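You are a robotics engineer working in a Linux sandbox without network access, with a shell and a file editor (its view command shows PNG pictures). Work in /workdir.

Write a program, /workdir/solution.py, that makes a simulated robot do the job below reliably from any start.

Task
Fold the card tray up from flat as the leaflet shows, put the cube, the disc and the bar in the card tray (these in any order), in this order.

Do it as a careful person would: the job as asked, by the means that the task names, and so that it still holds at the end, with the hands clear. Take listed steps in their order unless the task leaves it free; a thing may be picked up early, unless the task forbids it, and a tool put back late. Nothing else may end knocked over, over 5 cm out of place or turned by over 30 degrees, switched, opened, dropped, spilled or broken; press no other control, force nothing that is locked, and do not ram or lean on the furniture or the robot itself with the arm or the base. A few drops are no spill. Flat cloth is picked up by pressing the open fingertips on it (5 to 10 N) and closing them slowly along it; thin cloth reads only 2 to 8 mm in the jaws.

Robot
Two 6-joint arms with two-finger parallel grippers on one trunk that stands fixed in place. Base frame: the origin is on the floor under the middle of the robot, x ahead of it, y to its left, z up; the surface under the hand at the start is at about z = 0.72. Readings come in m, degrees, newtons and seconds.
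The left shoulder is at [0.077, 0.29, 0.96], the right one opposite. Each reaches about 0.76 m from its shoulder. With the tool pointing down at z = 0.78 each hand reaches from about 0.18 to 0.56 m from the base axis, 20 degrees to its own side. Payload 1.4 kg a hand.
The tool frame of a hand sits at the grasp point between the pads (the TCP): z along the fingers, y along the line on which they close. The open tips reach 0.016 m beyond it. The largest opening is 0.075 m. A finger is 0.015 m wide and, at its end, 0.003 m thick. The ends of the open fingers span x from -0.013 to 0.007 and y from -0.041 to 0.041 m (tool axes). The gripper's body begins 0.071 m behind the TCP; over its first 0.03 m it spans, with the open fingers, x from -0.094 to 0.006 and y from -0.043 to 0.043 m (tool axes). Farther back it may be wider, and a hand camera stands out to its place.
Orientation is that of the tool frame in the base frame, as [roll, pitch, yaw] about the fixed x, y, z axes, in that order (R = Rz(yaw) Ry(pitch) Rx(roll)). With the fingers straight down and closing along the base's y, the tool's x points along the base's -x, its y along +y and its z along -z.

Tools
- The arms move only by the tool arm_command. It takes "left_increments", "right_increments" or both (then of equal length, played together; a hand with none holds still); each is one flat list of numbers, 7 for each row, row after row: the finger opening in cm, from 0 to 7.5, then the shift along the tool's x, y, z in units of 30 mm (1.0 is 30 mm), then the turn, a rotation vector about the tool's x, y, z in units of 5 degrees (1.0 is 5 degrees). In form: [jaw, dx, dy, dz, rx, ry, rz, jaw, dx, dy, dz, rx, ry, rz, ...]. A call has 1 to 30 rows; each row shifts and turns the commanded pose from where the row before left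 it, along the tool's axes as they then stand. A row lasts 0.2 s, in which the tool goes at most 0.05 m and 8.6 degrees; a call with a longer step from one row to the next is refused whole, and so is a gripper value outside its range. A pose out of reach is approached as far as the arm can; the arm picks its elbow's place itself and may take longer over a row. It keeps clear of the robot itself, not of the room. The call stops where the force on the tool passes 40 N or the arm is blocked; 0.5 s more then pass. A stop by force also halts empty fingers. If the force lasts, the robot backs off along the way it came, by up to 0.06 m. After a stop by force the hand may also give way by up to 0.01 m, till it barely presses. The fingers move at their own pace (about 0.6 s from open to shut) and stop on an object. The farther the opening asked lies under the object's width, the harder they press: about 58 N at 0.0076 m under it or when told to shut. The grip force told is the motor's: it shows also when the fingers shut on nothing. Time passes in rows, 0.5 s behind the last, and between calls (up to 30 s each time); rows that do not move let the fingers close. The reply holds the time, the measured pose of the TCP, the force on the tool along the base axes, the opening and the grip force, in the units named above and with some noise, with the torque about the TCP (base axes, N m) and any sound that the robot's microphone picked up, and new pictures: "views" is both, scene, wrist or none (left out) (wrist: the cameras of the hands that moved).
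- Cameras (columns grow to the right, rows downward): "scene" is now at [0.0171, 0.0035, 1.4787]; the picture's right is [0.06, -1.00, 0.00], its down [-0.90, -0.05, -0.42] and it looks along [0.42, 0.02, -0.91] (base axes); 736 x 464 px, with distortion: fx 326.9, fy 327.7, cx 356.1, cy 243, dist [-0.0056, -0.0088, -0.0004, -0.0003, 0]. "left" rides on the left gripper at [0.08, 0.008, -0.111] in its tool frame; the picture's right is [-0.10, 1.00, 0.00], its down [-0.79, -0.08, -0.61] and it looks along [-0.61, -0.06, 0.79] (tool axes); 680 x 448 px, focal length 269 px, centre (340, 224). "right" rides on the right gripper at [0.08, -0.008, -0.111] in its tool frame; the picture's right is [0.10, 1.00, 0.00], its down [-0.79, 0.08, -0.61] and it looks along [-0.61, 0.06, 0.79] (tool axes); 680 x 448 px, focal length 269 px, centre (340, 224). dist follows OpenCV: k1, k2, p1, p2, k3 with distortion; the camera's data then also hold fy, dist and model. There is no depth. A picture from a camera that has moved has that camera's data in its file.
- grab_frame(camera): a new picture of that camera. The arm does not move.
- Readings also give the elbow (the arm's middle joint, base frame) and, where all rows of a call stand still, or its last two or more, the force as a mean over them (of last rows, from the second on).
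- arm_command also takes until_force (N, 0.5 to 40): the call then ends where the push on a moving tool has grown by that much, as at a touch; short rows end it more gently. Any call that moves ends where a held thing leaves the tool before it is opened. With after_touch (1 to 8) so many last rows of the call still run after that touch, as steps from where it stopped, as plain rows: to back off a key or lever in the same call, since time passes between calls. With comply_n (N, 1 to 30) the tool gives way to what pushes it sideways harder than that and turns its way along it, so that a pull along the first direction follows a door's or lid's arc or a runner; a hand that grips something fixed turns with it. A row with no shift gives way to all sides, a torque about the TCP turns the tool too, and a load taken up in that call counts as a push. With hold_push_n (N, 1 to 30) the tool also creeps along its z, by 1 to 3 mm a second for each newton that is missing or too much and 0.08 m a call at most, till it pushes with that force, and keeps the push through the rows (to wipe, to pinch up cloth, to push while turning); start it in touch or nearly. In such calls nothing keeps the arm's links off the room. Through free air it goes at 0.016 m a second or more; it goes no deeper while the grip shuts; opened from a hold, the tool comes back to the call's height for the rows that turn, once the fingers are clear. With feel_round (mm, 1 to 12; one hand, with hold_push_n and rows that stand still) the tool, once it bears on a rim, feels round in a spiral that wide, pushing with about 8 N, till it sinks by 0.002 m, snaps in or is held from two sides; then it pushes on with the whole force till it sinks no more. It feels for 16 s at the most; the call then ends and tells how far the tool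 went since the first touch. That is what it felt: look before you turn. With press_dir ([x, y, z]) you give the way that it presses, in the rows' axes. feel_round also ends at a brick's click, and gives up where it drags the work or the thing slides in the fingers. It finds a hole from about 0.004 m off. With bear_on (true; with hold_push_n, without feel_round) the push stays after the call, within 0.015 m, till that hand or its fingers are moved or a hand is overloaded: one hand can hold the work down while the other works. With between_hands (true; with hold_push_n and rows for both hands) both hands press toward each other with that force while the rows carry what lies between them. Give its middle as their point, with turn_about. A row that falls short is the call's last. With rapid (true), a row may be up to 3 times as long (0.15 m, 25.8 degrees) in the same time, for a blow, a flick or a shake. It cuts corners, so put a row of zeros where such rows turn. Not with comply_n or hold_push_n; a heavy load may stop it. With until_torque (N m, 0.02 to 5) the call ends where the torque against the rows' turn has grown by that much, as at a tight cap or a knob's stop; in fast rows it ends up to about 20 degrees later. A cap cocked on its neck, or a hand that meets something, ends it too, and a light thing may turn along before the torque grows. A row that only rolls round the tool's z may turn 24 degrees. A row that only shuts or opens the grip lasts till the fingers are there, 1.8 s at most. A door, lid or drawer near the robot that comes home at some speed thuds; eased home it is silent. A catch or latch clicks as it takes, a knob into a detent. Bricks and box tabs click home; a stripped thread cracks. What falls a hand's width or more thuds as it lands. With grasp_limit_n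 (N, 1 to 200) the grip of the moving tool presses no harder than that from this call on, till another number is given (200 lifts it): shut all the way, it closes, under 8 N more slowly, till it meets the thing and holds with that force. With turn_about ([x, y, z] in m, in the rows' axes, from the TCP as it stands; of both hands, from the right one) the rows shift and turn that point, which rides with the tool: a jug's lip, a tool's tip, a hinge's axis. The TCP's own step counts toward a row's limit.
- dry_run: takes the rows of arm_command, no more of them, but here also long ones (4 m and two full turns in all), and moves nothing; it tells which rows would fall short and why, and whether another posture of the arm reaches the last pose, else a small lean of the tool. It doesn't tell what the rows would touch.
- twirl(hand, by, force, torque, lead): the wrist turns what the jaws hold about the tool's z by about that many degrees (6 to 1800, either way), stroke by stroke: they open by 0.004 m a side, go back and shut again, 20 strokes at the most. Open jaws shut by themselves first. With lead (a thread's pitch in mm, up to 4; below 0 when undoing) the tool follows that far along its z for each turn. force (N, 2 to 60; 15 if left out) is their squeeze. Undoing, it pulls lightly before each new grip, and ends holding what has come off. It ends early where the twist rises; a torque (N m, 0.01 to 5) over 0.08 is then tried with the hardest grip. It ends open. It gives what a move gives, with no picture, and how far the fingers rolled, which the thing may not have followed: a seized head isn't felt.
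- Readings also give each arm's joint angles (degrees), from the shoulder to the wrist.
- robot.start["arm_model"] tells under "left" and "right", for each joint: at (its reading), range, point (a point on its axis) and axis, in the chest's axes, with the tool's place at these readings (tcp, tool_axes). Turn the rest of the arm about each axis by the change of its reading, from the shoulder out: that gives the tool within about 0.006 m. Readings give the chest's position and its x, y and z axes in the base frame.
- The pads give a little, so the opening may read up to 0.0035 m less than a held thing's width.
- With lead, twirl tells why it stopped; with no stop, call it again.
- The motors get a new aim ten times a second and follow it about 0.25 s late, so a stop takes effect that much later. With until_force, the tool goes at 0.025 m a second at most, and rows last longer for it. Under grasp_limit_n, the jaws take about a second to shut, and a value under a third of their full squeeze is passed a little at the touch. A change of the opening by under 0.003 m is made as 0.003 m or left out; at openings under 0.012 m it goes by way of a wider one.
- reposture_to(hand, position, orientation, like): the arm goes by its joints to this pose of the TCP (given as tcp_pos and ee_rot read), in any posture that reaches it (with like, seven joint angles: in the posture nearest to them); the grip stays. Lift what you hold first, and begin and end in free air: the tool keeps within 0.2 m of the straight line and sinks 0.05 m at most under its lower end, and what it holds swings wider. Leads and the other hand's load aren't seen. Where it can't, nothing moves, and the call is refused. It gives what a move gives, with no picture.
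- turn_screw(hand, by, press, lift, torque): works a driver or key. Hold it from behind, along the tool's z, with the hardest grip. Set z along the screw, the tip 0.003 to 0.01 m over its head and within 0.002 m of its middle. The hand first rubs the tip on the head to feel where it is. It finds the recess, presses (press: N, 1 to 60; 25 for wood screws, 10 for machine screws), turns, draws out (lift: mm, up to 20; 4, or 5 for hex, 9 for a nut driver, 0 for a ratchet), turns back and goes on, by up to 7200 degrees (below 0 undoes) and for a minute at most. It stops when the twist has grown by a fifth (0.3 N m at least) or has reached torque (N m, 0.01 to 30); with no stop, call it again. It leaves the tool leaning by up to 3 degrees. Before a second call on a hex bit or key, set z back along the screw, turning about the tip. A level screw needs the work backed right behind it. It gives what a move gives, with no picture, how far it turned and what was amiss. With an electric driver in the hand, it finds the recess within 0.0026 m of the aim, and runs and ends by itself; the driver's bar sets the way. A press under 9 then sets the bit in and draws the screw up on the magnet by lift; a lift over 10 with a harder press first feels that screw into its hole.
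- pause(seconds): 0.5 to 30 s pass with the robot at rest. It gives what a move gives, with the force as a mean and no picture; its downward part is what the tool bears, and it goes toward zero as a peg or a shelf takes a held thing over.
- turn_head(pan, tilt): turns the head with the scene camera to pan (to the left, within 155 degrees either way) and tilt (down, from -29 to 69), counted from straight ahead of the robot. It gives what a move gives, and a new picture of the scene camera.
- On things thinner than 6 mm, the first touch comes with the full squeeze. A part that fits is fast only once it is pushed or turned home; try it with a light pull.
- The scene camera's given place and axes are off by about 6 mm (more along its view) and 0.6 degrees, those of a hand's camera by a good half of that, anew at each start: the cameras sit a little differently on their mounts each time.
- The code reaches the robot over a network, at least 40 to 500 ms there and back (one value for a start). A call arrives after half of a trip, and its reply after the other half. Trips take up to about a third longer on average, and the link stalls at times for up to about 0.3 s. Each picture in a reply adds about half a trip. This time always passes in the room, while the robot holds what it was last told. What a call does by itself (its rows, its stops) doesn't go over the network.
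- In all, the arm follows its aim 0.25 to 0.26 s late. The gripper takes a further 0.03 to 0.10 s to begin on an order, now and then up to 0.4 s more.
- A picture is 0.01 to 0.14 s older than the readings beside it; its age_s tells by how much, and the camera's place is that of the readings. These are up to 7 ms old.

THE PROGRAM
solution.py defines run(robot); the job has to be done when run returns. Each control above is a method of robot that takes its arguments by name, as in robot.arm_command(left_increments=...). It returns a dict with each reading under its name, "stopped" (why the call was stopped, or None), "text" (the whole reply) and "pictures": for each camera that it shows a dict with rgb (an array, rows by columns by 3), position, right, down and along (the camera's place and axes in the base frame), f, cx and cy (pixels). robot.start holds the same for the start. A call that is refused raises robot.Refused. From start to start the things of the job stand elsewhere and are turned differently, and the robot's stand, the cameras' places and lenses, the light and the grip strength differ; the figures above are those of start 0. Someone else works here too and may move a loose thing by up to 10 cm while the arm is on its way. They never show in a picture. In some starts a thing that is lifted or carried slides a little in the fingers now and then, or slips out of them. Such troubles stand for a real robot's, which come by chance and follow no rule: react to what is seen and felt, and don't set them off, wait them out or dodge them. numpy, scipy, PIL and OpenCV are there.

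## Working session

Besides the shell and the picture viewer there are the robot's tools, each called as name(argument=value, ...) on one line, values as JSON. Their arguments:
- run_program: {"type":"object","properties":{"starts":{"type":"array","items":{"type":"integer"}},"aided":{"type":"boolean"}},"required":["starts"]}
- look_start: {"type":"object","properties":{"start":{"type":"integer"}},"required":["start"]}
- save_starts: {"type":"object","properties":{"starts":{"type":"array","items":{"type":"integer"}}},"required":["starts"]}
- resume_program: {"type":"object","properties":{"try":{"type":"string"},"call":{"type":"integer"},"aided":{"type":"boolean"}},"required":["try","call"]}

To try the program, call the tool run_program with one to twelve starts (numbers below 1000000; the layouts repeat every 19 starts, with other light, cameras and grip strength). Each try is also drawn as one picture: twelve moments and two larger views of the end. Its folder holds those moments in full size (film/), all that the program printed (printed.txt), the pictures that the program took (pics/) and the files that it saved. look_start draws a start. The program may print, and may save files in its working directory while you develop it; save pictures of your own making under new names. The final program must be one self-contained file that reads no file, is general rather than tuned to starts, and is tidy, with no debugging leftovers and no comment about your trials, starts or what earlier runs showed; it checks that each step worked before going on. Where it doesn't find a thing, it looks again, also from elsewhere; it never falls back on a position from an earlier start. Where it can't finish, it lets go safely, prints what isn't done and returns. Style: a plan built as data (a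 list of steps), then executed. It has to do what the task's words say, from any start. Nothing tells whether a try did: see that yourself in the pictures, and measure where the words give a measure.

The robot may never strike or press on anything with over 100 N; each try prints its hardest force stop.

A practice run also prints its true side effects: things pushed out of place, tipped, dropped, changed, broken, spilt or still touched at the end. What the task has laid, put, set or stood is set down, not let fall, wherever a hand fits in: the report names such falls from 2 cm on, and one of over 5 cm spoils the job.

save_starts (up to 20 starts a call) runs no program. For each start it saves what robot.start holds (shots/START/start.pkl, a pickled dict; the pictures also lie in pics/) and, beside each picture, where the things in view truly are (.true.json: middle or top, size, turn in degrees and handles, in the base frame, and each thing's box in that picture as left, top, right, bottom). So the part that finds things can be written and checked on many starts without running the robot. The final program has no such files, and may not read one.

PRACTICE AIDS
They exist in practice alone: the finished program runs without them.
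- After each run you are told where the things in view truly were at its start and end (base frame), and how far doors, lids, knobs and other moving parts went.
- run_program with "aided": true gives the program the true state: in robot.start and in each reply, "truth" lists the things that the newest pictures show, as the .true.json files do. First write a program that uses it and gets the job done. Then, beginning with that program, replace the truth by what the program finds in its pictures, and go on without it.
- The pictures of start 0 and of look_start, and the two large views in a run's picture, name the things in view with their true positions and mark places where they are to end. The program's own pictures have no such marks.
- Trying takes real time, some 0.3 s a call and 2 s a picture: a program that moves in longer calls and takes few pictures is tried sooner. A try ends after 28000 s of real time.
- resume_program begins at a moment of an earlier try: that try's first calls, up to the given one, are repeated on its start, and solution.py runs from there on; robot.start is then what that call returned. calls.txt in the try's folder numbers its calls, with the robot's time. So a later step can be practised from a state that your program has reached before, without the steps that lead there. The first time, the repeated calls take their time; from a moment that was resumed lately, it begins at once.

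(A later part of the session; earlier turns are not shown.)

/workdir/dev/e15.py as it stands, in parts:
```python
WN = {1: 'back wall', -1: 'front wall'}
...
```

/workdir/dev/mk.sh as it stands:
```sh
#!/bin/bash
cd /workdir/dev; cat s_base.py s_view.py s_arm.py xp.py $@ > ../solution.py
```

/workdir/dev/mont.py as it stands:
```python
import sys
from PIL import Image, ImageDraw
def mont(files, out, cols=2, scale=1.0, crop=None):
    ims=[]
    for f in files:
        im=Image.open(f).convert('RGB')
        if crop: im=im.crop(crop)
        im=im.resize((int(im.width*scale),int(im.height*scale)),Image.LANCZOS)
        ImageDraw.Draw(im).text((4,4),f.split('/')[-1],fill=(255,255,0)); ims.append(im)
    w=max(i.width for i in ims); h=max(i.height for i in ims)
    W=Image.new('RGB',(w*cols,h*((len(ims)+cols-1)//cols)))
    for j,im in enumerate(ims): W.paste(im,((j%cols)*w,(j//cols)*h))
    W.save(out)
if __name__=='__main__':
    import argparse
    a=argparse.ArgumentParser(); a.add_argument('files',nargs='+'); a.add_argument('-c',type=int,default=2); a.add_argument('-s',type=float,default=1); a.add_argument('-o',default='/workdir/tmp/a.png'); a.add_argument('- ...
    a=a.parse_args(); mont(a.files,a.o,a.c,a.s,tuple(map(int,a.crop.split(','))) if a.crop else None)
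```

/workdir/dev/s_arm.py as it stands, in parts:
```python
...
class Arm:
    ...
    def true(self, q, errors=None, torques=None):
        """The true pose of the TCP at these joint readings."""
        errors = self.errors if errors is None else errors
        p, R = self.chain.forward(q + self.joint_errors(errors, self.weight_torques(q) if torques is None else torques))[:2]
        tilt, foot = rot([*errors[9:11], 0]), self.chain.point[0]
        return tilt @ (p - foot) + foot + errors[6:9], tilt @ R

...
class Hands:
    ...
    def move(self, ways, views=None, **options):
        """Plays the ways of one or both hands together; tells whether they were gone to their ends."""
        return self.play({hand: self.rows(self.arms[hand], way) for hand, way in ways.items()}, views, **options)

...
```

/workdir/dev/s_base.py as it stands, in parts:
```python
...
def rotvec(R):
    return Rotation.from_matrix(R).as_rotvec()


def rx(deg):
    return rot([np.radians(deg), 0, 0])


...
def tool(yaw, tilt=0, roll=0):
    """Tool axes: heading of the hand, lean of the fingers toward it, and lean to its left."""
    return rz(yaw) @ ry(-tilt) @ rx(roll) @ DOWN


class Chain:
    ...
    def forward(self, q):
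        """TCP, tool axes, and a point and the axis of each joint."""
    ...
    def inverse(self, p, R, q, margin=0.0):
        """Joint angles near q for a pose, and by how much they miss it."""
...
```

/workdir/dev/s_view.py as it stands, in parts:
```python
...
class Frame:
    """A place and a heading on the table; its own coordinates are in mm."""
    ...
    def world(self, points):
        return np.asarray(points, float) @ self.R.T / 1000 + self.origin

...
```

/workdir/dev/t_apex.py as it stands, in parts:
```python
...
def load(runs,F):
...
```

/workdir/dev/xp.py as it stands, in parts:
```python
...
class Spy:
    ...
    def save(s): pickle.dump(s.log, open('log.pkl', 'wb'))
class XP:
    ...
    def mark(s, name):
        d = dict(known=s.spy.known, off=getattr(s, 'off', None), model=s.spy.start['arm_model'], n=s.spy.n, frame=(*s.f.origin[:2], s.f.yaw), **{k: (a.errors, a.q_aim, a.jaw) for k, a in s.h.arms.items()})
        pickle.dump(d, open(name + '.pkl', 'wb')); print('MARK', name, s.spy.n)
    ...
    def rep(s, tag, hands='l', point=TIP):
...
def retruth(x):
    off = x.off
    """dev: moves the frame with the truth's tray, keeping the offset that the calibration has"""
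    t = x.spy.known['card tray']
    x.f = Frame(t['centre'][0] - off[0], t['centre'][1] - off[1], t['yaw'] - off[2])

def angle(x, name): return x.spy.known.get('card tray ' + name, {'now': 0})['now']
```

View /workdir/tmp/a.png

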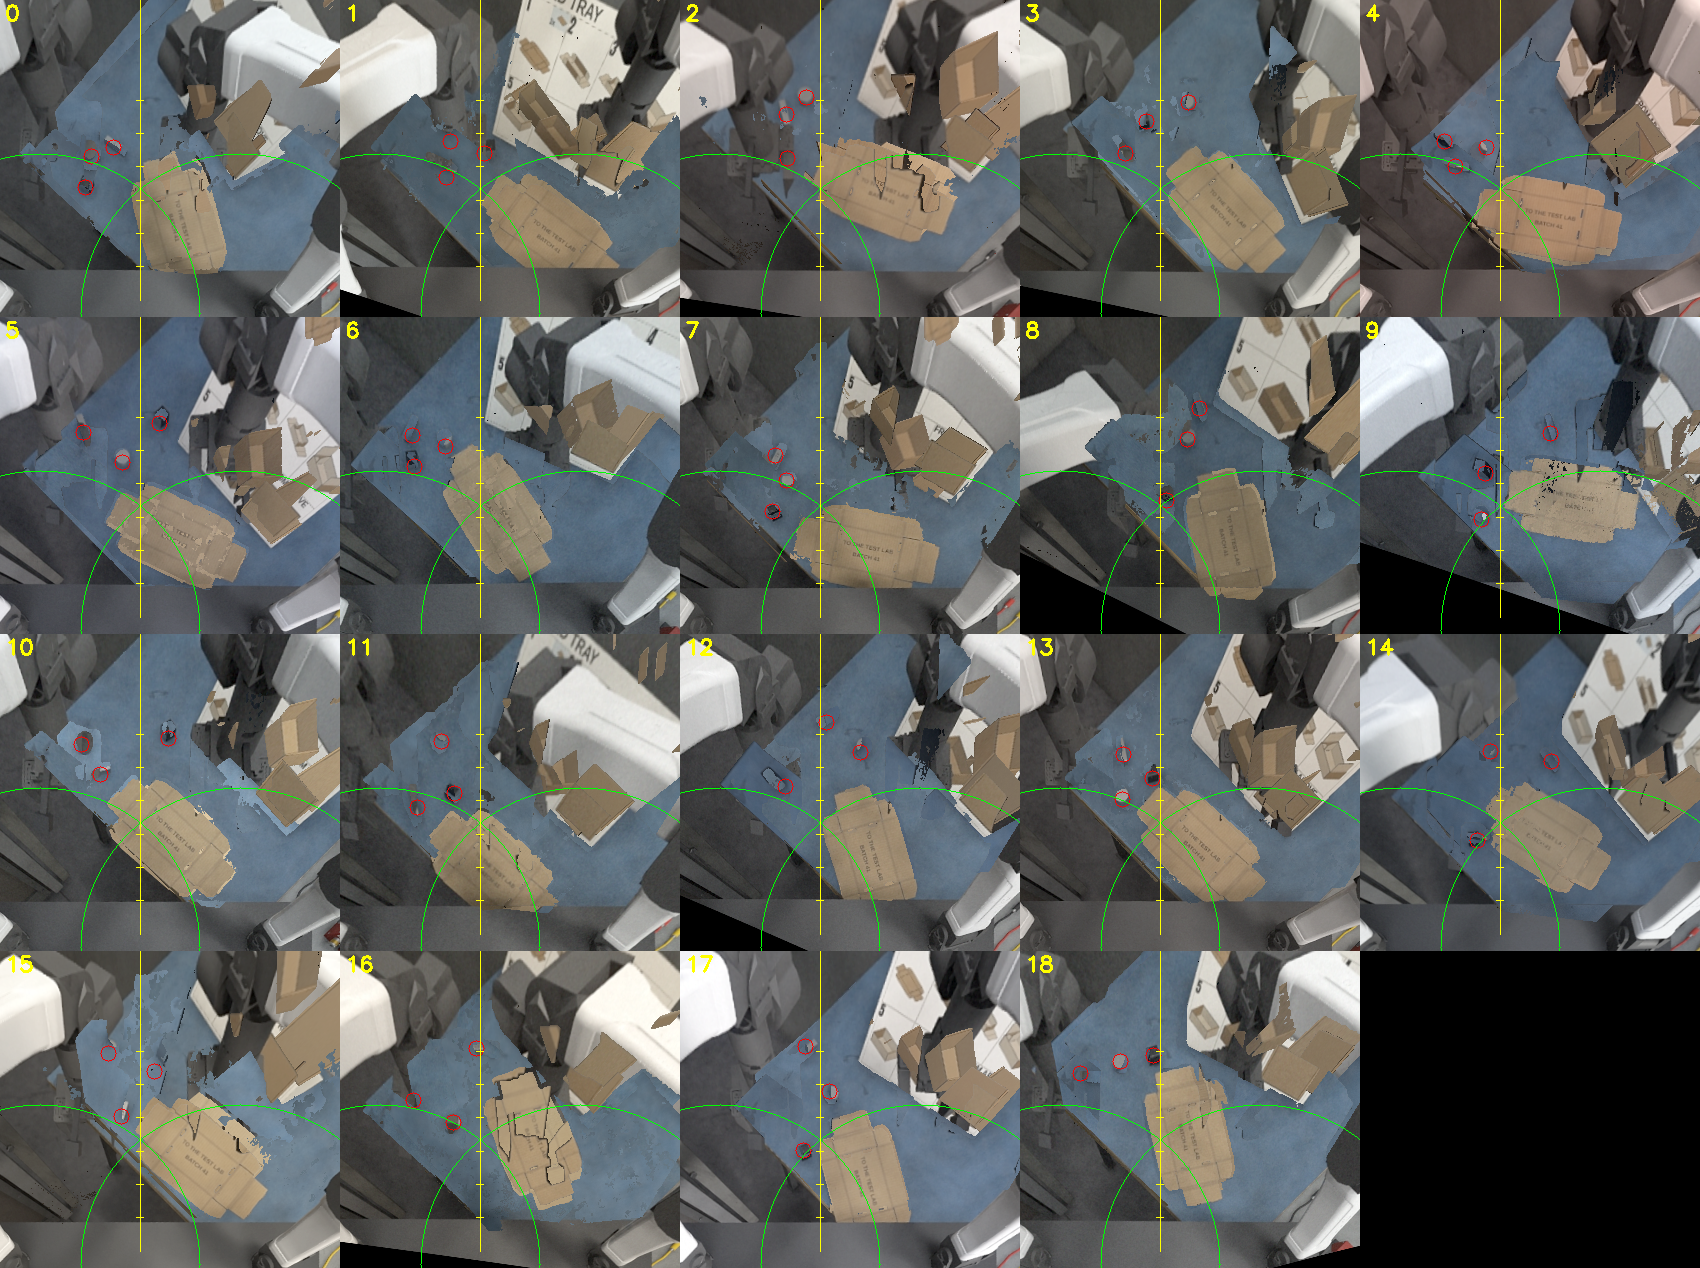

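```bash
cd /workdir; python - <<'EOF'
import pickle,glob
n=0
for f in sorted(glob.glob('runs/*/log.pkl')):
    try: L=pickle.load(open(f,'rb'))
    except Exception as e: continue
    for name,kw,o in L:
        if name=='dry_run' and n<4 and 'short' in o['text']: print(f, {k:v for k,v in o.items() if k not in('pictures','truth')}); n+=1
o=pickle.load(open('shots/10/start.pkl','rb'))
print(o['arm_model']['right']); print(o.keys())
EOF
python dev/mont.py runs/027_start10/pics/08[0345]_right.png runs/027_start10/pics/078_left.png runs/027_start10/film/11* -c 3 -s 0.8
```

```text
{'at': [28.12, 11.31, 0.0, 83.26, 85.08, 89.65, 27.72], 'range': [[-148.0, 173.0], [-88.0, 118.0], [0.0, 0.0], [2.0, 175.0], [-88.0, 88.0], [2.0, 178.0], [-118.0, 118.0]], 'point': [[0.06, -0.3, -0.0409], [0.0776, -0.2906, 0.0], [0.0776, -0.2906, 0.0], [0.1233, -0.2661, 0.2589], [0.3429, -0.1488, 0.2992], [0.3781, -0.13, 0.2254], [0.3434, -0.1483, 0.1899]], 'axis': [[0.0, 0.0, 1.0], [-0.4714, 0.8819, 0.0], [0.0, 0.0, 0.0], [-0.4714, 0.8819, 0.0], [-0.4714, 0.8819, 0.0], [-0.8819, -0.4714, -0.0062], [0.0025, 0.0084, -1.0]], 'slides': [False, False, False, False, False, False, False], 'tcp': [0.2997, -0.1475, 0.0588], 'tool_axes': [[-1.0, -0.0071, -0.0026], [-0.0071, 0.9999, 0.0083], [0.0025, 0.0084, -1.0]]}
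dict_keys(['stopped', 'text', 'time_s', 'left_tcp_pos', 'left_ee_rot', 'left_ft_force', 'left_wrist_torque', 'left_gripper_width', 'left_grip_force', 'left_joint angles', 'left_elbow', 'right_tcp_pos', 'right_ee_rot', 'right_ft_force', 'right_wrist_torque', 'right_gripper_width', 'right_grip_force', 'right_joint angles', 'right_elbow', 'chest position', 'chest axes', 'head pan, tilt', 'pictures', 'arm_model'])
```

View /workdir/tmp/a.png

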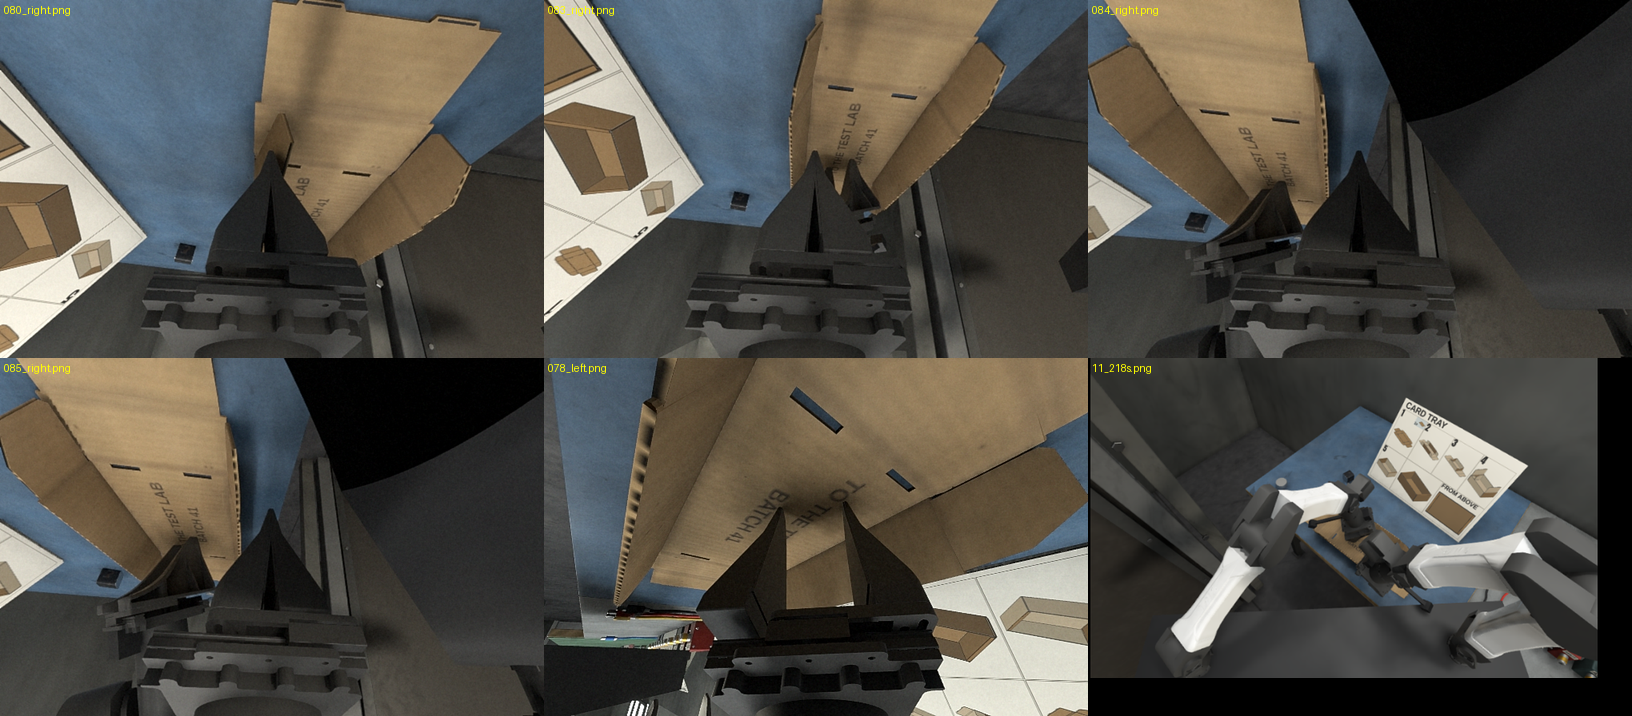

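```bash
cd /workdir; grep -l dry_run dev/*.py; grep -n "dry_run" -A3 dev/e*.py | head -30; grep -h -i "short" runs/*/printed.txt | sort | uniq -c | sort -rn | head -20 | cut -c1-330
```

```text
dev/xp.py
      1    [57] right hand out of reach, approached as far as the arm can: row 1 (row 1: the arm would meet the robot's body; short by 0.033 m and 0.0 degrees)
      1    [56] right hand out of reach, approached as far as the arm can: row 9 (row 9: the arm would meet the robot's body; short by 0.012 m and 0.0 degrees)
      1    [34] left hand out of reach, approached as far as the arm can: row 1 (row 1: the arm would meet the other arm; short by 0.01 m and 0.0 degrees)
      1    [33] left hand out of reach, approached as far as the arm can: row 1 (row 1: the arm would meet the other arm; short by 0.009 m and 0.0 degrees)
      1    [32] left hand out of reach, approached as far as the arm can: row 1 (row 1: the arm would meet the other arm; short by 0.01 m and 0.0 degrees)
      1    [31] left hand out of reach, approached as far as the arm can: row 1 (row 1: the arm would meet the other arm; short by 0.006 m and 0.0 degrees)
      1    [30] left hand out of reach, approached as far as the arm can: row 1 (row 1: the arm would meet the other arm; short by 0.009 m and 0.0 degrees)
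      1    [29] left hand out of reach, approached as far as the arm can: row 2 (row 2: the arm would meet the other arm; short by 0.009 m and 0.0 degrees)
      1    [28] left hand out of reach, approached as far as the arm can: row 1 (row 1: the arm would meet the other arm; short by 0.008 m and 0.0 degrees)
      1    [27] left hand out of reach, approached as far as the arm can: row 7 (row 7: the arm would meet the other arm; short by 0.004 m and 0.0 degrees)
      1    [20] left hand out of reach, approached as far as the arm can: row 13 (row 13: the arm would meet the robot's body; short by 0.016 m and 6.0 degrees)
```

```bash
cd /workdir/dev; cat > r.py <<'EOF'
def dry(x, hand, poses, jaw=0.0):
    a = x.h.arms[hand]; p0, R0 = a.chain.forward(a.q_aim)[:2]; inc = []
    for p, R in poses:
        inc += [jaw * 100, *(R0.T @ (p - p0) / 0.03), *(np.degrees(rotvec(R0.T @ R)) / 5)]; p0, R0 = p, R
    return x.spy.r.dry_run(**{hand + '_increments': [round(float(v), 5) for v in inc]})
def run(robot):
    x = XP(robot); h = x.h
    import time
    h.move({'left': [dict(p=np.array([0.27, 0.25, 0.97]), R=tool(0, 10))], 'right': [dict(p=np.array([0.34, -0.2, 0.9]), R=tool(0, 0))]})
    for R, z in ((tool(0, 0), 0.76), (tool(0, 22), 0.76), (tool(0, 0), 0.82), (tool(90, 0), 0.76)):
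        t = time.time()
        o = dry(x, 'right', [(np.array([0.36, -0.2, z]), R)] + [(np.array([xx, -0.2, z]), R) for xx in np.arange(0.30, 0.1, -0.02)])
        print(time.time() - t, {k: v for k, v in o.items() if k not in ('pictures', 'truth')})
EOF
./mk.sh r.py
```

```text
(no output)
```

run_program(starts=[10], aided=true)

```text
start 10: the program ran to its end; ended at 3 s after 5 calls; force stops 0; side effects: none; picture: runs/028_start10/film.png
truly, at the start (base frame, m): card tray middle [0.384, -0.102, 0.721], turned -132.0 degrees; cube middle [0.686, -0.085, 0.736], turned 31.0 degrees; card tray inside top [0.387, -0.105, 0.723], turned -132.0 degrees; disc middle [0.667, 0.176, 0.73], turned -100.0 degrees; bar middle [0.578, 0.119, 0.729], turned -167.0 degrees; card tray left front ear middle [0.402, 0.047, 0.721], turned to 0.0 degrees (shut 90.0, open 0.0); card tray right outer wall middle [0.3, -0.195, 0.721], turned to 0.0 degrees (shut 90.0, open 0.0); card tray right front ear middle [0.238, -0.134, 0.721], turned to 0.0 degrees (shut 90.0, open 0.0); card tray right wall top middle [0.28, -0.217, 0.721], turned to 0.0 degrees (shut 90.0, open 0.0); card tray right inner wall middle [0.261, -0.239, 0.721], turned to 0.0 degrees (shut 90.0, open 0.0); card tray front wall middle [0.319, -0.043, 0.721], turned to 0.0 degrees (shut 90.0, open 0.0); card tray right back ear middle [0.367, -0.251, 0.721], turned to 0.0 degrees (shut 90.0, open 0.0); card tray back wall middle [0.45, -0.161, 0.721], turned to 0.0 degrees (shut 90.0, open 0.0); card tray left outer wall middle [0.468, -0.009, 0.721], turned to 0.0 degrees (shut 90.0, open 0.0); card tray left wall top middle [0.488, 0.013, 0.721], turned to 0.0 degrees (shut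 90.0, open 0.0); card tray left inner wall middle [0.508, 0.035, 0.721], turned to 0.0 degrees (shut 90.0, open 0.0)
truly, at the end (base frame, m): card tray middle [0.384, -0.102, 0.721], turned -132.0 degrees; cube middle [0.686, -0.085, 0.736], turned 31.0 degrees; card tray inside top [0.387, -0.105, 0.723], turned -132.0 degrees; disc middle [0.667, 0.176, 0.73], turned -100.0 degrees; bar middle [0.578, 0.119, 0.729], turned -167.0 degrees; card tray right outer wall middle [0.3, -0.195, 0.721], turned to 0.0 degrees (shut 90.0, open 0.0); card tray right back ear middle [0.367, -0.251, 0.721], turned to 0.0 degrees (shut 90.0, open 0.0); card tray right wall top middle [0.28, -0.217, 0.721], turned to 0.0 degrees (shut 90.0, open 0.0); card tray right inner wall middle [0.261, -0.239, 0.721], turned to 0.0 degrees (shut 90.0, open 0.0); card tray back wall middle [0.45, -0.161, 0.721], turned to 0.0 degrees (shut 90.0, open 0.0); card tray right front ear middle [0.238, -0.134, 0.721], turned to 0.0 degrees (shut 90.0, open 0.0); card tray front wall middle [0.319, -0.043, 0.721], turned to 0.0 degrees (shut 90.0, open 0.0); card tray left back ear middle [0.53, -0.07, 0.721], turned to 0.0 degrees (shut 90.0, open 0.0); card tray left outer wall middle [0.468, -0.009, 0.721], turned to 0.0 degrees (shut 90.0, open 0.0); card tray left front ear middle [0.402, 0.047, 0.721], turned to 0.0 degrees (shut 90.0, open 0.0); card tray left wall top middle [0.488, 0.013, 0.721], turned to 0.0 degrees (shut 90.0, open 0.0)
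truly, parts that move: card tray left front ear turns from 90 (shut) to 0 (open) degrees: 0 at the start, 0 to 0 on the way, 0 at the end; card tray right outer wall turns from 90 (shut) to 0 (open) degrees: 0 at the start, 0 to 0 on the way, 0 at the end; card tray right front ear turns from 90 (shut) to 0 (open) degrees: 0 at the start, 0 to 0 on the way, 0 at the end; card tray right wall top turns from 90 (shut) to 0 (open) degrees: 0 at the start, 0 to 0 on the way, 0 at the end; card tray right inner wall turns from 90 (shut) to 0 (open) degrees: 0 at the start, 0 to 0 on the way, 0 at the end; card tray front wall turns from 90 (shut) to 0 (open) degrees: 0 at the start, 0 to 0 on the way, 0 at the end; card tray right back ear turns from 90 (shut) to 0 (open) degrees: 0 at the start, 0 to 0 on the way, 0 at the end; card tray back wall turns from 90 (shut) to 0 (open) degrees: 0 at the start, 0 to 0 on the way, 0 at the end
0.12192630767822266 {'stopped': None, 'text': "right hand would fall short: row 8, 9, 10, 11 (row 8: the arm would meet the robot's body; short by 0.012 m and 0.0 degrees; no clear posture reaches the last pose from here)", 'right hand would fall short': "row 8, 9, 10, 11 (row 8: the arm would meet the robot's body; short by 0.012 m and 0.0 degrees; no clear posture reaches the last pose from here)"}
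0.1550734043121338 {'stopped': None, 'text': "right hand would fall short: row 2, 3, 4, 5, 6, 7, 8, 9, 10, 11 (row 2: the arm would meet the robot's body; short by 0.008 m and 0.0 degrees; no clear posture reaches the last pose from here)", 'right hand would fall short': "row 2, 3, 4, 5, 6, 7, 8, 9, 10, 11 (row 2: the arm would meet the robot's body; short by 0.008 m and 0.0 degrees; no clear posture reaches the last pose from here)"}
0.11759257316589355 {'stopped': None, 'text': "right hand would fall short: row 9, 10, 11 (row 9: the arm would meet the robot's body; short by 0.012 m and 0.0 degrees; no clear posture reaches the last pose from here)", 'right hand would fall short': "row 9, 10, 11 (row 9: the arm would meet the robot's body; short by 0.012 m and 0.0 degrees; no clear posture reaches the last pose from here)"}
0.14839553833007812 {'stopped': None, 'text': "right hand would fall short: row 6, 7, 8, 9, 10, 11 (row 6: the arm would meet the robot's body; short by 0.006 m and 0.0 degrees; no clear posture reaches the last pose from here)", 'right hand would fall short': "row 6, 7, 8, 9, 10, 11 (row 6: the arm would meet the robot's body; short by 0.006 m and 0.0 degrees; no clear posture reaches the last pose from here)"}
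```

```bash
cd /workdir/dev; cat > dry.py <<'EOF'
import re
def dry(x, ways, jaw=0.0):
    kw = {}
    for hand, poses in ways.items():
        a = x.h.arms[hand]; p0, R0 = a.chain.forward(a.q_aim)[:2]; inc = []
        for p, R in poses:
            inc += [jaw * 100, *(R0.T @ (p - p0) / 0.03), *(np.degrees(rotvec(R0.T @ R)) / 5)]; p0, R0 = p, R
        kw[hand + '_increments'] = [round(float(v), 5) for v in inc]
    return x.spy.r.dry_run(**kw)['text']
EOF
cat > r.py <<'EOF'
def run(robot):
    x = XP(robot); h = x.h; rng = np.random.default_rng(0); out = []
    h.move({'left': [dict(p=np.array([0.27, 0.3, 0.97]), R=tool(0, 10))], 'right': [dict(p=np.array([0.34, -0.2, 0.9]), R=tool(0, 0), jaw=0.075)]})
    a = h.arms['right']
    while len(out) < 900:
        R = tool(rng.uniform(-100, 130), rng.uniform(-50, 50), rng.uniform(-50, 50)); z = rng.choice([rng.uniform(0.64, 0.72), rng.uniform(0.72, 0.86)]); y = rng.uniform(-0.22, -0.05)
        xs = np.arange(0.38, 0.05, -0.02)
        if a.chain.inverse(np.array([0.38, y, z]), R, a.q)[1] > 1e-3: continue
        t = dry(x, {'right': [(np.array([xx, y, z]), R) for xx in xs]}, 0.075)
        out.append((R, y, z, xs, t))
    pickle.dump(out, open('plate.pkl', 'wb'))
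EOF
./mk.sh dry.py r.py
```

```text
(no output)
```

run_program(starts=[10], aided=true)

```text
start 10: the program ran to its end; ended at 234 s after 901 calls; force stops 0; side effects: none; picture: runs/029_start10/film.png
truly, at the start (base frame, m): card tray middle [0.384, -0.102, 0.721], turned -132.0 degrees; cube middle [0.686, -0.085, 0.736], turned 31.0 degrees; card tray inside top [0.387, -0.105, 0.723], turned -132.0 degrees; disc middle [0.667, 0.176, 0.73], turned -100.0 degrees; bar middle [0.578, 0.119, 0.729], turned -167.0 degrees; card tray left front ear middle [0.402, 0.047, 0.721], turned to 0.0 degrees (shut 90.0, open 0.0); card tray right outer wall middle [0.3, -0.195, 0.721], turned to 0.0 degrees (shut 90.0, open 0.0); card tray right front ear middle [0.238, -0.134, 0.721], turned to 0.0 degrees (shut 90.0, open 0.0); card tray right wall top middle [0.28, -0.217, 0.721], turned to 0.0 degrees (shut 90.0, open 0.0); card tray right inner wall middle [0.261, -0.239, 0.721], turned to 0.0 degrees (shut 90.0, open 0.0); card tray front wall middle [0.319, -0.043, 0.721], turned to 0.0 degrees (shut 90.0, open 0.0); card tray right back ear middle [0.367, -0.251, 0.721], turned to 0.0 degrees (shut 90.0, open 0.0); card tray back wall middle [0.45, -0.161, 0.721], turned to 0.0 degrees (shut 90.0, open 0.0); card tray left outer wall middle [0.468, -0.009, 0.721], turned to 0.0 degrees (shut 90.0, open 0.0); card tray left wall top middle [0.488, 0.013, 0.721], turned to 0.0 degrees (shut 90.0, open 0.0); card tray left inner wall middle [0.508, 0.035, 0.721], turned to 0.0 degrees (shut 90.0, open 0.0)
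truly, at the end (base frame, m): card tray middle [0.384, -0.102, 0.721], turned -132.0 degrees; cube middle [0.686, -0.085, 0.736], turned 31.0 degrees; card tray inside top [0.387, -0.105, 0.723], turned -132.0 degrees; disc middle [0.667, 0.176, 0.73], turned -100.0 degrees; bar middle [0.578, 0.119, 0.729], turned -167.0 degrees; card tray right outer wall middle [0.3, -0.195, 0.721], turned to 0.0 degrees (shut 90.0, open 0.0); card tray right back ear middle [0.367, -0.251, 0.721], turned to 0.0 degrees (shut 90.0, open 0.0); card tray right wall top middle [0.28, -0.217, 0.721], turned to 0.0 degrees (shut 90.0, open 0.0); card tray right inner wall middle [0.261, -0.239, 0.721], turned to 0.0 degrees (shut 90.0, open 0.0); card tray back wall middle [0.45, -0.161, 0.721], turned to 0.0 degrees (shut 90.0, open 0.0); card tray right front ear middle [0.238, -0.134, 0.721], turned to 0.0 degrees (shut 90.0, open 0.0); card tray front wall middle [0.319, -0.043, 0.721], turned to 0.0 degrees (shut 90.0, open 0.0); card tray left back ear middle [0.53, -0.07, 0.721], turned to 0.0 degrees (shut 90.0, open 0.0); card tray left outer wall middle [0.468, -0.009, 0.721], turned to 0.0 degrees (shut 90.0, open 0.0); card tray left front ear middle [0.402, 0.047, 0.721], turned to 0.0 degrees (shut 90.0, open 0.0); card tray left wall top middle [0.488, 0.013, 0.721], turned to 0.0 degrees (shut 90.0, open 0.0)
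truly, parts that move: card tray left front ear turns from 90 (shut) to 0 (open) degrees: 0 at the start, 0 to 0 on the way, 0 at the end; card tray right outer wall turns from 90 (shut) to 0 (open) degrees: 0 at the start, 0 to 0 on the way, 0 at the end; card tray right front ear turns from 90 (shut) to 0 (open) degrees: 0 at the start, 0 to 0 on the way, 0 at the end; card tray right wall top turns from 90 (shut) to 0 (open) degrees: 0 at the start, 0 to 0 on the way, 0 at the end; card tray right inner wall turns from 90 (shut) to 0 (open) degrees: 0 at the start, 0 to 0 on the way, 0 at the end; card tray front wall turns from 90 (shut) to 0 (open) degrees: 0 at the start, 0 to 0 on the way, 0 at the end; card tray right back ear turns from 90 (shut) to 0 (open) degrees: 0 at the start, 0 to 0 on the way, 0 at the end; card tray back wall turns from 90 (shut) to 0 (open) degrees: 0 at the start, 0 to 0 on the way, 0 at the end
```

```bash
cd /workdir/dev; cat > plate1.py <<'EOF'
import pickle,re,numpy as np,collections
from scipy.optimize import least_squares
np.set_printoptions(precision=3,suppress=True,linewidth=200)
out=pickle.load(open('../runs/029_start10/plate.pkl','rb'))
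D=[];c=collections.Counter()
for R,y,z,xs,t in out:
    m=re.search(r'\(row (\d+): (.*?); short by ([\d.]+) m and ([\d.]+)',t)
    if not m: c['none']+=1; continue
    c[m[2]]+=1
    if 'body' in m[2] and int(m[1])>1 and float(m[4])<1: D.append((R,np.array([xs[int(m[1])-1]+float(m[3]),y,z])))
print(c,len(D))
R=np.array([d[0] for d in D]);P=np.array([d[1] for d in D])
# spheres in tool frame vs box x<X, z0<z<z1
def clear(th,R,P):
    X,z0,z1=th[:3]; S=th[3:].reshape(-1,4)
    C=P[:,None]+np.einsum('nij,kj->nki',R,S[:,:3])
    dx=C[...,0]-X; dz=np.maximum(z0-C[...,2],C[...,2]-z1)
    d=np.hypot(np.maximum(dx,0),np.maximum(dz,0))+np.minimum(np.maximum(dx,dz),0)
    return (d-S[:,3])
S0=np.array([[.1,0,-.115,.03],[.05,0,-.125,.025],[-.015,.045,-.085,.025],[-.015,-.045,-.085,.025],[-.075,.045,-.085,.025],[-.075,-.045,-.085,.025],[-.044,0,-.13,.04],[-.044,0,-.19,.04],[0,.04,0.005,.012],[0,-.04,.005,.012],[.14,0,-.115,.02]])
for z0,z1 in((.5,.85),(.8,.85),(.82,.88),(.7,.9)):
    th0=np.concatenate([[.14,z0,z1],S0.ravel()])
    f=lambda th:np.concatenate([clear(th,R,P).min(1),(th-th0)*0.03])
    r=least_squares(f,th0,loss='soft_l1',f_scale=.003)
    e=clear(r.x,R,P); print(r.cost,r.x[:3],np.percentile(e.min(1),[1,5,25,50,75,95,99]))
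    if r.cost<globals().get('best',(9,))[0]: best=(r.cost,r.x,np.bincount(e.argmin(1),minlength=len(S0)))
print(np.c_[best[1][3:].reshape(-1,4),best[2]])
EOF
python plate1.py
```

```text
Counter({"the arm would meet the robot's body": 836, 'joint 6 at its end (1 is at the shoulder)': 54, 'joint 3 at its end (1 is at the shoulder)': 5, 'none': 3, 'joint 4 at its end (1 is at the shoulder)': 1, 'joint 3, 4 at its end (1 is at the shoulder)': 1}) 831
0.031141195832262745 [0.196 0.5   0.886] [-0.097 -0.06  -0.012  0.     0.005  0.014  0.031]
0.008641954770595237 [0.148 0.803 0.848] [-0.029 -0.013 -0.002 -0.     0.002  0.017  0.03 ]
0.008629684026166023 [0.147 0.803 0.848] [-0.03  -0.013 -0.002 -0.     0.002  0.017  0.03 ]
0.00852042019279582 [0.149 0.802 0.849] [-0.029 -0.014 -0.002  0.     0.002  0.017  0.029]
[[  0.011  -0.051  -0.142   0.001  16.   ]
 [  0.087  -0.009  -0.122   0.031 281.   ]
 [ -0.009   0.043  -0.052   0.039  85.   ]
 [ -0.015  -0.041  -0.082   0.02    2.   ]
 [ -0.081   0.034  -0.06    0.046  85.   ]
 [ -0.006  -0.05   -0.057   0.032  47.   ]
 [ -0.04    0.001  -0.155   0.049  52.   ]
 [ -0.041   0.004  -0.229   0.048 169.   ]
 [ -0.002   0.035   0.004   0.028  35.   ]
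 [ -0.009  -0.032  -0.009   0.037  43.   ]
 [ -0.137  -0.058  -0.241   0.024  16.   ]]
```

```bash
cd /workdir; python - <<'EOF'
import json,glob,collections
for st in range(19):
    T={}
    for f in glob.glob(f'shots/{st}/pics/*.true.json'):
        for t in json.load(open(f))['things']: T[t['name']]=t
    o=[n for n in T if not n.startswith('card tray') and n not in('cube','disc','bar')]
    t=T['card tray']
    print(st,t['centre'][:2],t['yaw'],[T[n]['centre'][:2] for n in('cube','disc','bar')],[(n,T[n].get('centre'),T[n].get('yaw'),T[n].get('size')) for n in o])
EOF
python dev/mont.py shots/{1,5,9,11,13,16}/pics/000_scene.png -c 3 -s 0.8
```

```text
0 [0.326, -0.109] -165.0 [[0.438, 0.164], [0.531, 0.146], [0.557, 0.08]] []
1 [0.28, -0.202] -126.0 [[0.539, -0.014], [0.577, 0.087], [0.469, 0.1]] [('leaflet', [0.577, -0.252, 0.853], -118.0, [0.42, 0.193, 0.265])]
2 [0.429, -0.195] -111.0 [[0.526, 0.097], [0.707, 0.04], [0.657, 0.102]] []
3 [0.375, -0.205] -137.0 [[0.636, 0.042], [0.692, -0.086], [0.54, 0.105]] []
4 [0.345, -0.142] -100.0 [[0.575, 0.168], [0.558, 0.042], [0.501, 0.132]] []
5 [0.341, -0.108] -114.0 [[0.679, -0.058], [0.563, 0.054], [0.652, 0.169]] []
6 [0.404, -0.052] -149.0 [[0.55, 0.197], [0.613, 0.104], [0.645, 0.204]] []
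7 [0.305, -0.135] -102.0 [[0.416, 0.142], [0.509, 0.099], [0.584, 0.133]] []
8 [0.332, -0.21] -168.0 [[0.449, -0.019], [0.633, -0.083], [0.725, -0.117]] []
9 [0.442, -0.201] -99.0 [[0.531, 0.044], [0.392, 0.056], [0.65, -0.151]] []
10 [0.384, -0.102] -132.0 [[0.686, -0.085], [0.667, 0.176], [0.578, 0.119]] []
11 [0.292, -0.041] -131.0 [[0.522, 0.077], [0.678, 0.117], [0.479, 0.188]] []
12 [0.323, -0.147] -164.0 [[0.542, 0.105], [0.644, -0.122], [0.735, -0.018]] [('leaflet', [0.585, -0.424, 0.853], -137.0, [0.42, 0.193, 0.265])]
13 [0.358, -0.118] -133.0 [[0.568, 0.022], [0.504, 0.112], [0.638, 0.109]] []
14 [0.396, -0.134] -122.0 [[0.381, 0.068], [0.646, 0.028], [0.619, -0.156]] [('leaflet', [0.597, -0.377, 0.853], -138.0, [0.42, 0.193, 0.265])]
15 [0.374, -0.175] -129.0 [[0.638, -0.044], [0.693, 0.094], [0.505, 0.056]] []
16 [0.448, -0.158] -158.0 [[0.55, 0.2], [0.486, 0.078], [0.707, 0.012]] []
17 [0.318, -0.131] -165.0 [[0.403, 0.051], [0.579, -0.029], [0.715, 0.043]] [('leaflet', [0.647, -0.339, 0.853], -124.0, [0.42, 0.193, 0.265])]
18 [0.455, -0.091] -166.0 [[0.688, 0.019], [0.667, 0.118], [0.632, 0.239]] []
```

View /workdir/tmp/a.png

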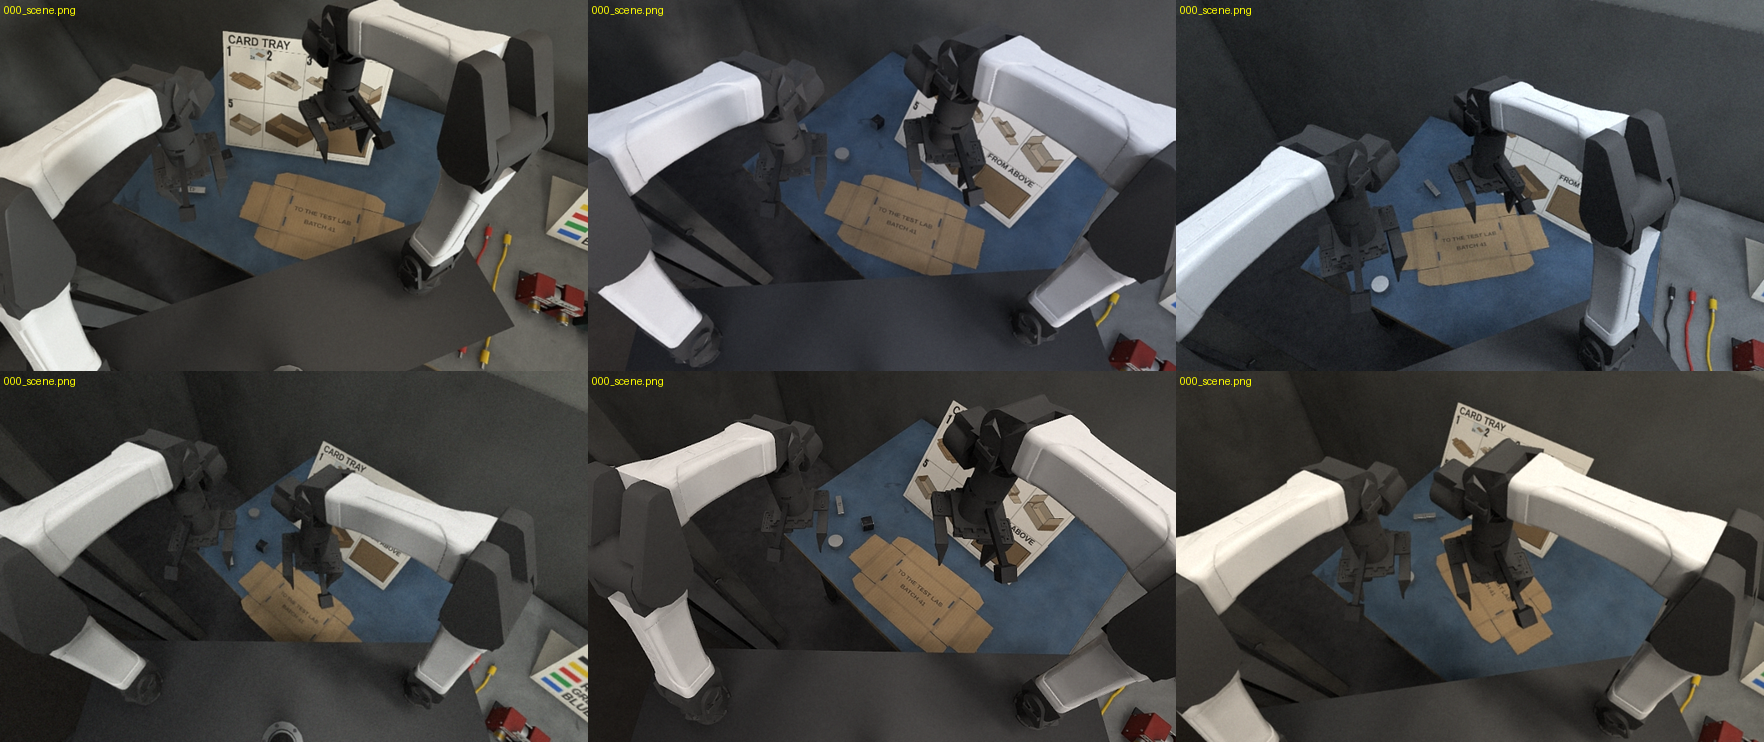

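```bash
cd /workdir/dev
cat > e16.py <<'EOF'
def carry(x, side, goal, xt=0, head=180, tilt=15, lift=25):
    h = x.h; th = angle(x, WN[side])
    W = lambda f, r, z=0: f.world([xt, side * (61.5 + r * np.cos(np.radians(th))), z + 1.5 + r * np.sin(np.radians(th))])
    R = lambda f: f.R @ rx(side * (th - 90)) @ tool(head, tilt)
    h.move({'right': [dict(p=W(x.f, 80), R=R(x.f), jaw=.036), dict(p=W(x.f, 24), step=.01, rest=1), dict(jaw=0, rows=4)]}, grasp_limit_n=200)
    h.move({'right': [dict(p=W(x.f, 24, lift), step=.01), dict(p=W(goal, 24, lift), R=R(goal), step=.015, rest=1)]}, views='wrist'); x.rep('air', 'r')
    h.move({'right': [dict(p=W(goal, 24), step=.006, rest=1), dict(jaw=.036, rows=3), dict(p=W(goal, 90))]}, views='wrist'); retruth(x); x.rep('set', 'r')
def hold(x, at=(-40, 5), head=45, tilt=24, force=22, jaw=0.04):
    h = x.h; a = h.arms['left']; T = x.T
    R = x.f.R @ tool(head, tilt); pt = np.array([0.005, 0, 0.016])
    h.move({'left': [dict(p=T(*at, 130), R=R, jaw=jaw, point=pt), dict(p=T(*at, 12), step=.015, rest=2), dict(p=T(*at, -4), step=.003, rest=1)]})
    z = -4 - (force - a.force[2]) / 1.4
    h.move({'left': [dict(p=T(*at, z), point=pt, step=.004, rest=1)]}, views='wrist'); x.rep('hold', 'l', pt)
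def ear(x, side, top=135, radius=40, z=16, head=180, tilt=18, lean=26):
    h = x.h; T = x.T; w = np.radians(angle(x, WN[side]))
    R = lambda a: x.f.R @ rx(-side * np.interp(a, [30, 110], [lean, 0])) @ tool(head, tilt)
    yh = 61.5 + z * np.cos(w)
    P = lambda a, dz=0: T(94.9 + radius * np.cos(np.radians(a)), side * (yh - radius * np.sin(np.radians(a))), z + dz + np.interp(a, [50, 110], [0, 16]))
    h.move({'right': [dict(p=P(-25, 80) + x.f.R @ [0, side * .03, 0], R=R(0), jaw=0), dict(p=P(-25), step=.015, rest=1)]}, views='wrist'); x.rep('beside', 'r')
    for lo, hi in ((-15, 25), (35, 65), (75, 105), (115, top)):
        h.move({'right': [dict(p=P(a), R=R(a), rows=1) for a in np.linspace(lo, hi, 5)] + [dict(rest=1)]}, views='wrist'); x.rep(str(hi), 'r')
    h.move({'right': [dict(p=P(a), rows=1) for a in np.linspace(top - 10, 70, 8)] + [dict(p=P(60, 90))]}, views='wrist'); x.rep('off', 'r')
EOF
cat > r.py <<'EOF'
def run(robot):
    x = XP(robot, '/workdir/runs/026_start10/walls.pkl'); h = x.h; T = x.T
    try:
        carry(x, -1, Frame(0.405, -0.115, -105))
        h.move({'right': [dict(p=T(60, -60, 120)), dict(p=T(140, 0, 120), R=x.f.R @ tool(180, 18))]})
        hold(x, head=25, tilt=22); retruth(x)
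        x.mark('held')
        for side in (1, -1): ear(x, side)
        x.mark('ears')
    finally:
        x.spy.save()
EOF
./mk.sh e15.py e16.py r.py
```

```text
(no output)
```

resume_program(try="026_start10", call=47, aided=true)

```text
start 10: the program crashed; ended at 212 s after 7 calls; force stops 0; side effects: lab tray is still touched; picture: runs/030_start10/film.png
truly, at the start (base frame, m): card tray middle [0.384, -0.102, 0.721], turned -132.0 degrees; cube middle [0.686, -0.085, 0.736], turned 31.0 degrees; card tray inside top [0.387, -0.105, 0.723], turned -132.0 degrees; disc middle [0.667, 0.176, 0.73], turned -100.0 degrees; bar middle [0.578, 0.119, 0.729], turned -167.0 degrees; card tray left front ear middle [0.402, 0.047, 0.721], turned to 0.0 degrees (shut 90.0, open 0.0); card tray right outer wall middle [0.3, -0.195, 0.721], turned to 0.0 degrees (shut 90.0, open 0.0); card tray right front ear middle [0.238, -0.134, 0.721], turned to 0.0 degrees (shut 90.0, open 0.0); card tray right wall top middle [0.28, -0.217, 0.721], turned to 0.0 degrees (shut 90.0, open 0.0); card tray right inner wall middle [0.261, -0.239, 0.721], turned to 0.0 degrees (shut 90.0, open 0.0); card tray front wall middle [0.319, -0.043, 0.721], turned to 0.0 degrees (shut 90.0, open 0.0); card tray right back ear middle [0.367, -0.251, 0.721], turned to 0.0 degrees (shut 90.0, open 0.0); card tray back wall middle [0.45, -0.161, 0.721], turned to 0.0 degrees (shut 90.0, open 0.0); card tray left outer wall middle [0.468, -0.009, 0.721], turned to 0.0 degrees (shut 90.0, open 0.0); card tray left wall top middle [0.488, 0.013, 0.721], turned to 0.0 degrees (shut 90.0, open 0.0); card tray left inner wall middle [0.508, 0.035, 0.721], turned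 to 0.0 degrees (shut 90.0, open 0.0)
truly, at the end (base frame, m): card tray middle [0.409, -0.115, 0.721], turned -105.0 degrees; cube middle [0.686, -0.085, 0.736], turned 31.0 degrees; card tray inside top [0.413, -0.116, 0.723], turned -105.0 degrees; disc middle [0.667, 0.176, 0.73], turned -100.0 degrees; card tray back wall middle [0.476, -0.134, 0.747], turned to 72.3 degrees (shut 90.0, open 0.0); card tray left outer wall middle [0.442, 0.005, 0.722], turned to 0.4 degrees (shut 90.0, open 0.0); card tray front wall middle [0.342, -0.097, 0.747], turned to 72.7 degrees (shut 90.0, open 0.0); card tray left back ear middle [0.509, -0.016, 0.745], turned to -1.0 degrees (shut 90.0, open 0.0); card tray left front ear middle [0.374, 0.021, 0.745], turned to -1.2 degrees (shut 90.0, open 0.0); card tray left wall top middle [0.45, 0.034, 0.722], turned to 0.0 degrees (shut 90.0, open 0.0); card tray right front ear middle [0.31, -0.215, 0.745], turned to -1.2 degrees (shut 90.0, open 0.0); card tray right back ear middle [0.444, -0.251, 0.745], turned to -1.0 degrees (shut 90.0, open 0.0); card tray right wall top middle [0.368, -0.265, 0.722], turned to 0.0 degrees (shut 90.0, open 0.0); card tray right outer wall middle [0.376, -0.236, 0.722], turned to 0.1 degrees (shut 90.0, open 0.0); card tray right inner wall middle [0.361, -0.293, 0.722], turned to -0.0 degrees (shut 90.0, open 0.0); card tray left inner wall middle [0.458, 0.062, 0.722], turned to -0.0 degrees (shut 90.0, open 0.0)
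truly, parts that move: card tray left front ear turns from 90 (shut) to 0 (open) degrees: 0 at the start, -1.2 to 0 on the way, -1.2 at the end; card tray right outer wall turns from 90 (shut) to 0 (open) degrees: 0 at the start, 0 to 0.1 on the way, 0.1 at the end; card tray right front ear turns from 90 (shut) to 0 (open) degrees: 0 at the start, -1.2 to 0 on the way, -1.2 at the end; card tray right wall top turns from 90 (shut) to 0 (open) degrees: 0 at the start, 0 to 0 on the way, 0 at the end; card tray right inner wall turns from 90 (shut) to 0 (open) degrees: 0 at the start, 0 to 0 on the way, -0 at the end; card tray front wall turns from 90 (shut) to 0 (open) degrees: 0 at the start, 0 to 73.1 on the way, 72.7 at the end; card tray right back ear turns from 90 (shut) to 0 (open) degrees: 0 at the start, -1 to 0 on the way, -1 at the end; card tray back wall turns from 90 (shut) to 0 (open) degrees: 0 at the start, 0 to 72.3 on the way, 72.3 at the end
 49 air: r aim [ 24.4 -44.1  49.5] at [ 29.  -44.2  49.1] F [-5.2  0.3 -1.8] | bw=72 fw=64 lbe=-1 lfe=-1 rbe=-1 rfe=-1 tray [-3.7 15.7 13. ] 27 9
 50 set: r aim [ -0.8 -86.5  87.6] at [ -4.3 -86.   86.5] F [-0.2 -0.1 -2.4] | bw=72 fw=73 lbe=-1 lfe=-1 rbe=-1 rfe=-1 tray [0. 0. 1.] 0 0
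 54 hold: l aim [-40.    5.  -14.4] at [-42.4   4.1  -0.9] F [-4.6 -7.3 20.4] | bw=72 fw=73 lbe=-1 lfe=-1 rbe=-1 rfe=-1 tray [0. 0. 1.] 0 0
MARK held 54
Traceback (most recent call last):
  File "solution.py", line 563, in run
    for side in (1, -1): ear(x, side)
                         ~~~^^^^^^^^^
  File "solution.py", line 552, in ear
    h.move({'right': [dict(p=P(-25, 80) + x.f.R @ [0, side * .03, 0], R=R(0), jaw=0), dict(p=P(-25), step=.015, rest=1)]}, views='wrist'); x.rep('beside', 'r')
    ~~~~~~^^^^^^^^^^^^^^^^^^^^^^^^^^^^^^^^^^^^^^^^^^^^^^^^^^^^^^^^^^^^^^^^^^^^^^^^^^^^^^^^^^^^^^^^^^^^^^^^^^^^^^^^^^^^^^^^^^^^^^^^^^^^^^^
  File "solution.py", line 406, in move
    return self.play({hand: self.rows(self.arms[hand], way) for hand, way in ways.items()}, views, **options)
                            ~~~~~~~~~^^^^^^^^^^^^^^^^^^^^^^
  File "solution.py", line 398, in rows
    raise Trouble(f'the {arm.hand} hand cannot reach {np.round(tcp, 3)}')
<run_path>.Trouble: the right hand cannot reach [ 0.5 -0.3  0.8]
```

```bash
cd /workdir/dev; cat > e17.py <<'EOF'
def ear2(x, side, top=145, radius=44, z=28, head=180, tilt=10, wall=82, grip=12, jaw=0.0):
    h = x.h; T = x.T; a = h.arms['right']
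    Wf = lambda w: rx(side * (w - 90))
    R = lambda al, w=wall: x.f.R @ Wf(w) @ tool(head - side * al, tilt)
    P = lambda al, w=wall, z=z: T(*(Wf(w) @ [radius * np.cos(np.radians(al)), -side * radius * np.sin(np.radians(al)), z] + [94.9, side * 61.5, 1.5]))
    w0 = angle(x, WN[side]); a0 = 8
    h.move({'right': [dict(p=P(0, w0, 90), R=R(a0), jaw=0.036), dict(p=P(0, w0), step=.012, rest=1), dict(p=P(a0), jaw=jaw, rows=4, rest=2)]}, views='wrist', grasp_limit_n=grip); x.rep(f'grip {a.width}', 'r')
    for lo, hi in ((14, 50), (56, 100), (106, top)):
        h.move({'right': [dict(p=P(al), R=R(al), rows=1) for al in np.linspace(lo, hi, 8)] + [dict(rest=1)]}, views='wrist'); x.rep(f'{hi} {a.width}', 'r')
    h.move({'right': [dict(p=P(al), R=R(al), rows=1) for al in np.arange(top - 7, 80, -7)] + [dict(jaw=.03, rows=4), dict(p=P(84, z=95))]}, views='wrist'); x.rep('off', '')
EOF
cat > r.py <<'EOF'
def run(robot):
    x = XP(robot, '/workdir/runs/030_start10/held.pkl'); h = x.h; T = x.T
    try:
        ear2(x, 1); ear2(x, -1, head=0, tilt=5, radius=38)
        x.mark('ears')
    except Trouble as e: print(e)
    finally:
        x.spy.save()
EOF
./mk.sh e15.py e16.py e17.py r.py
```

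```text
(no output)
```

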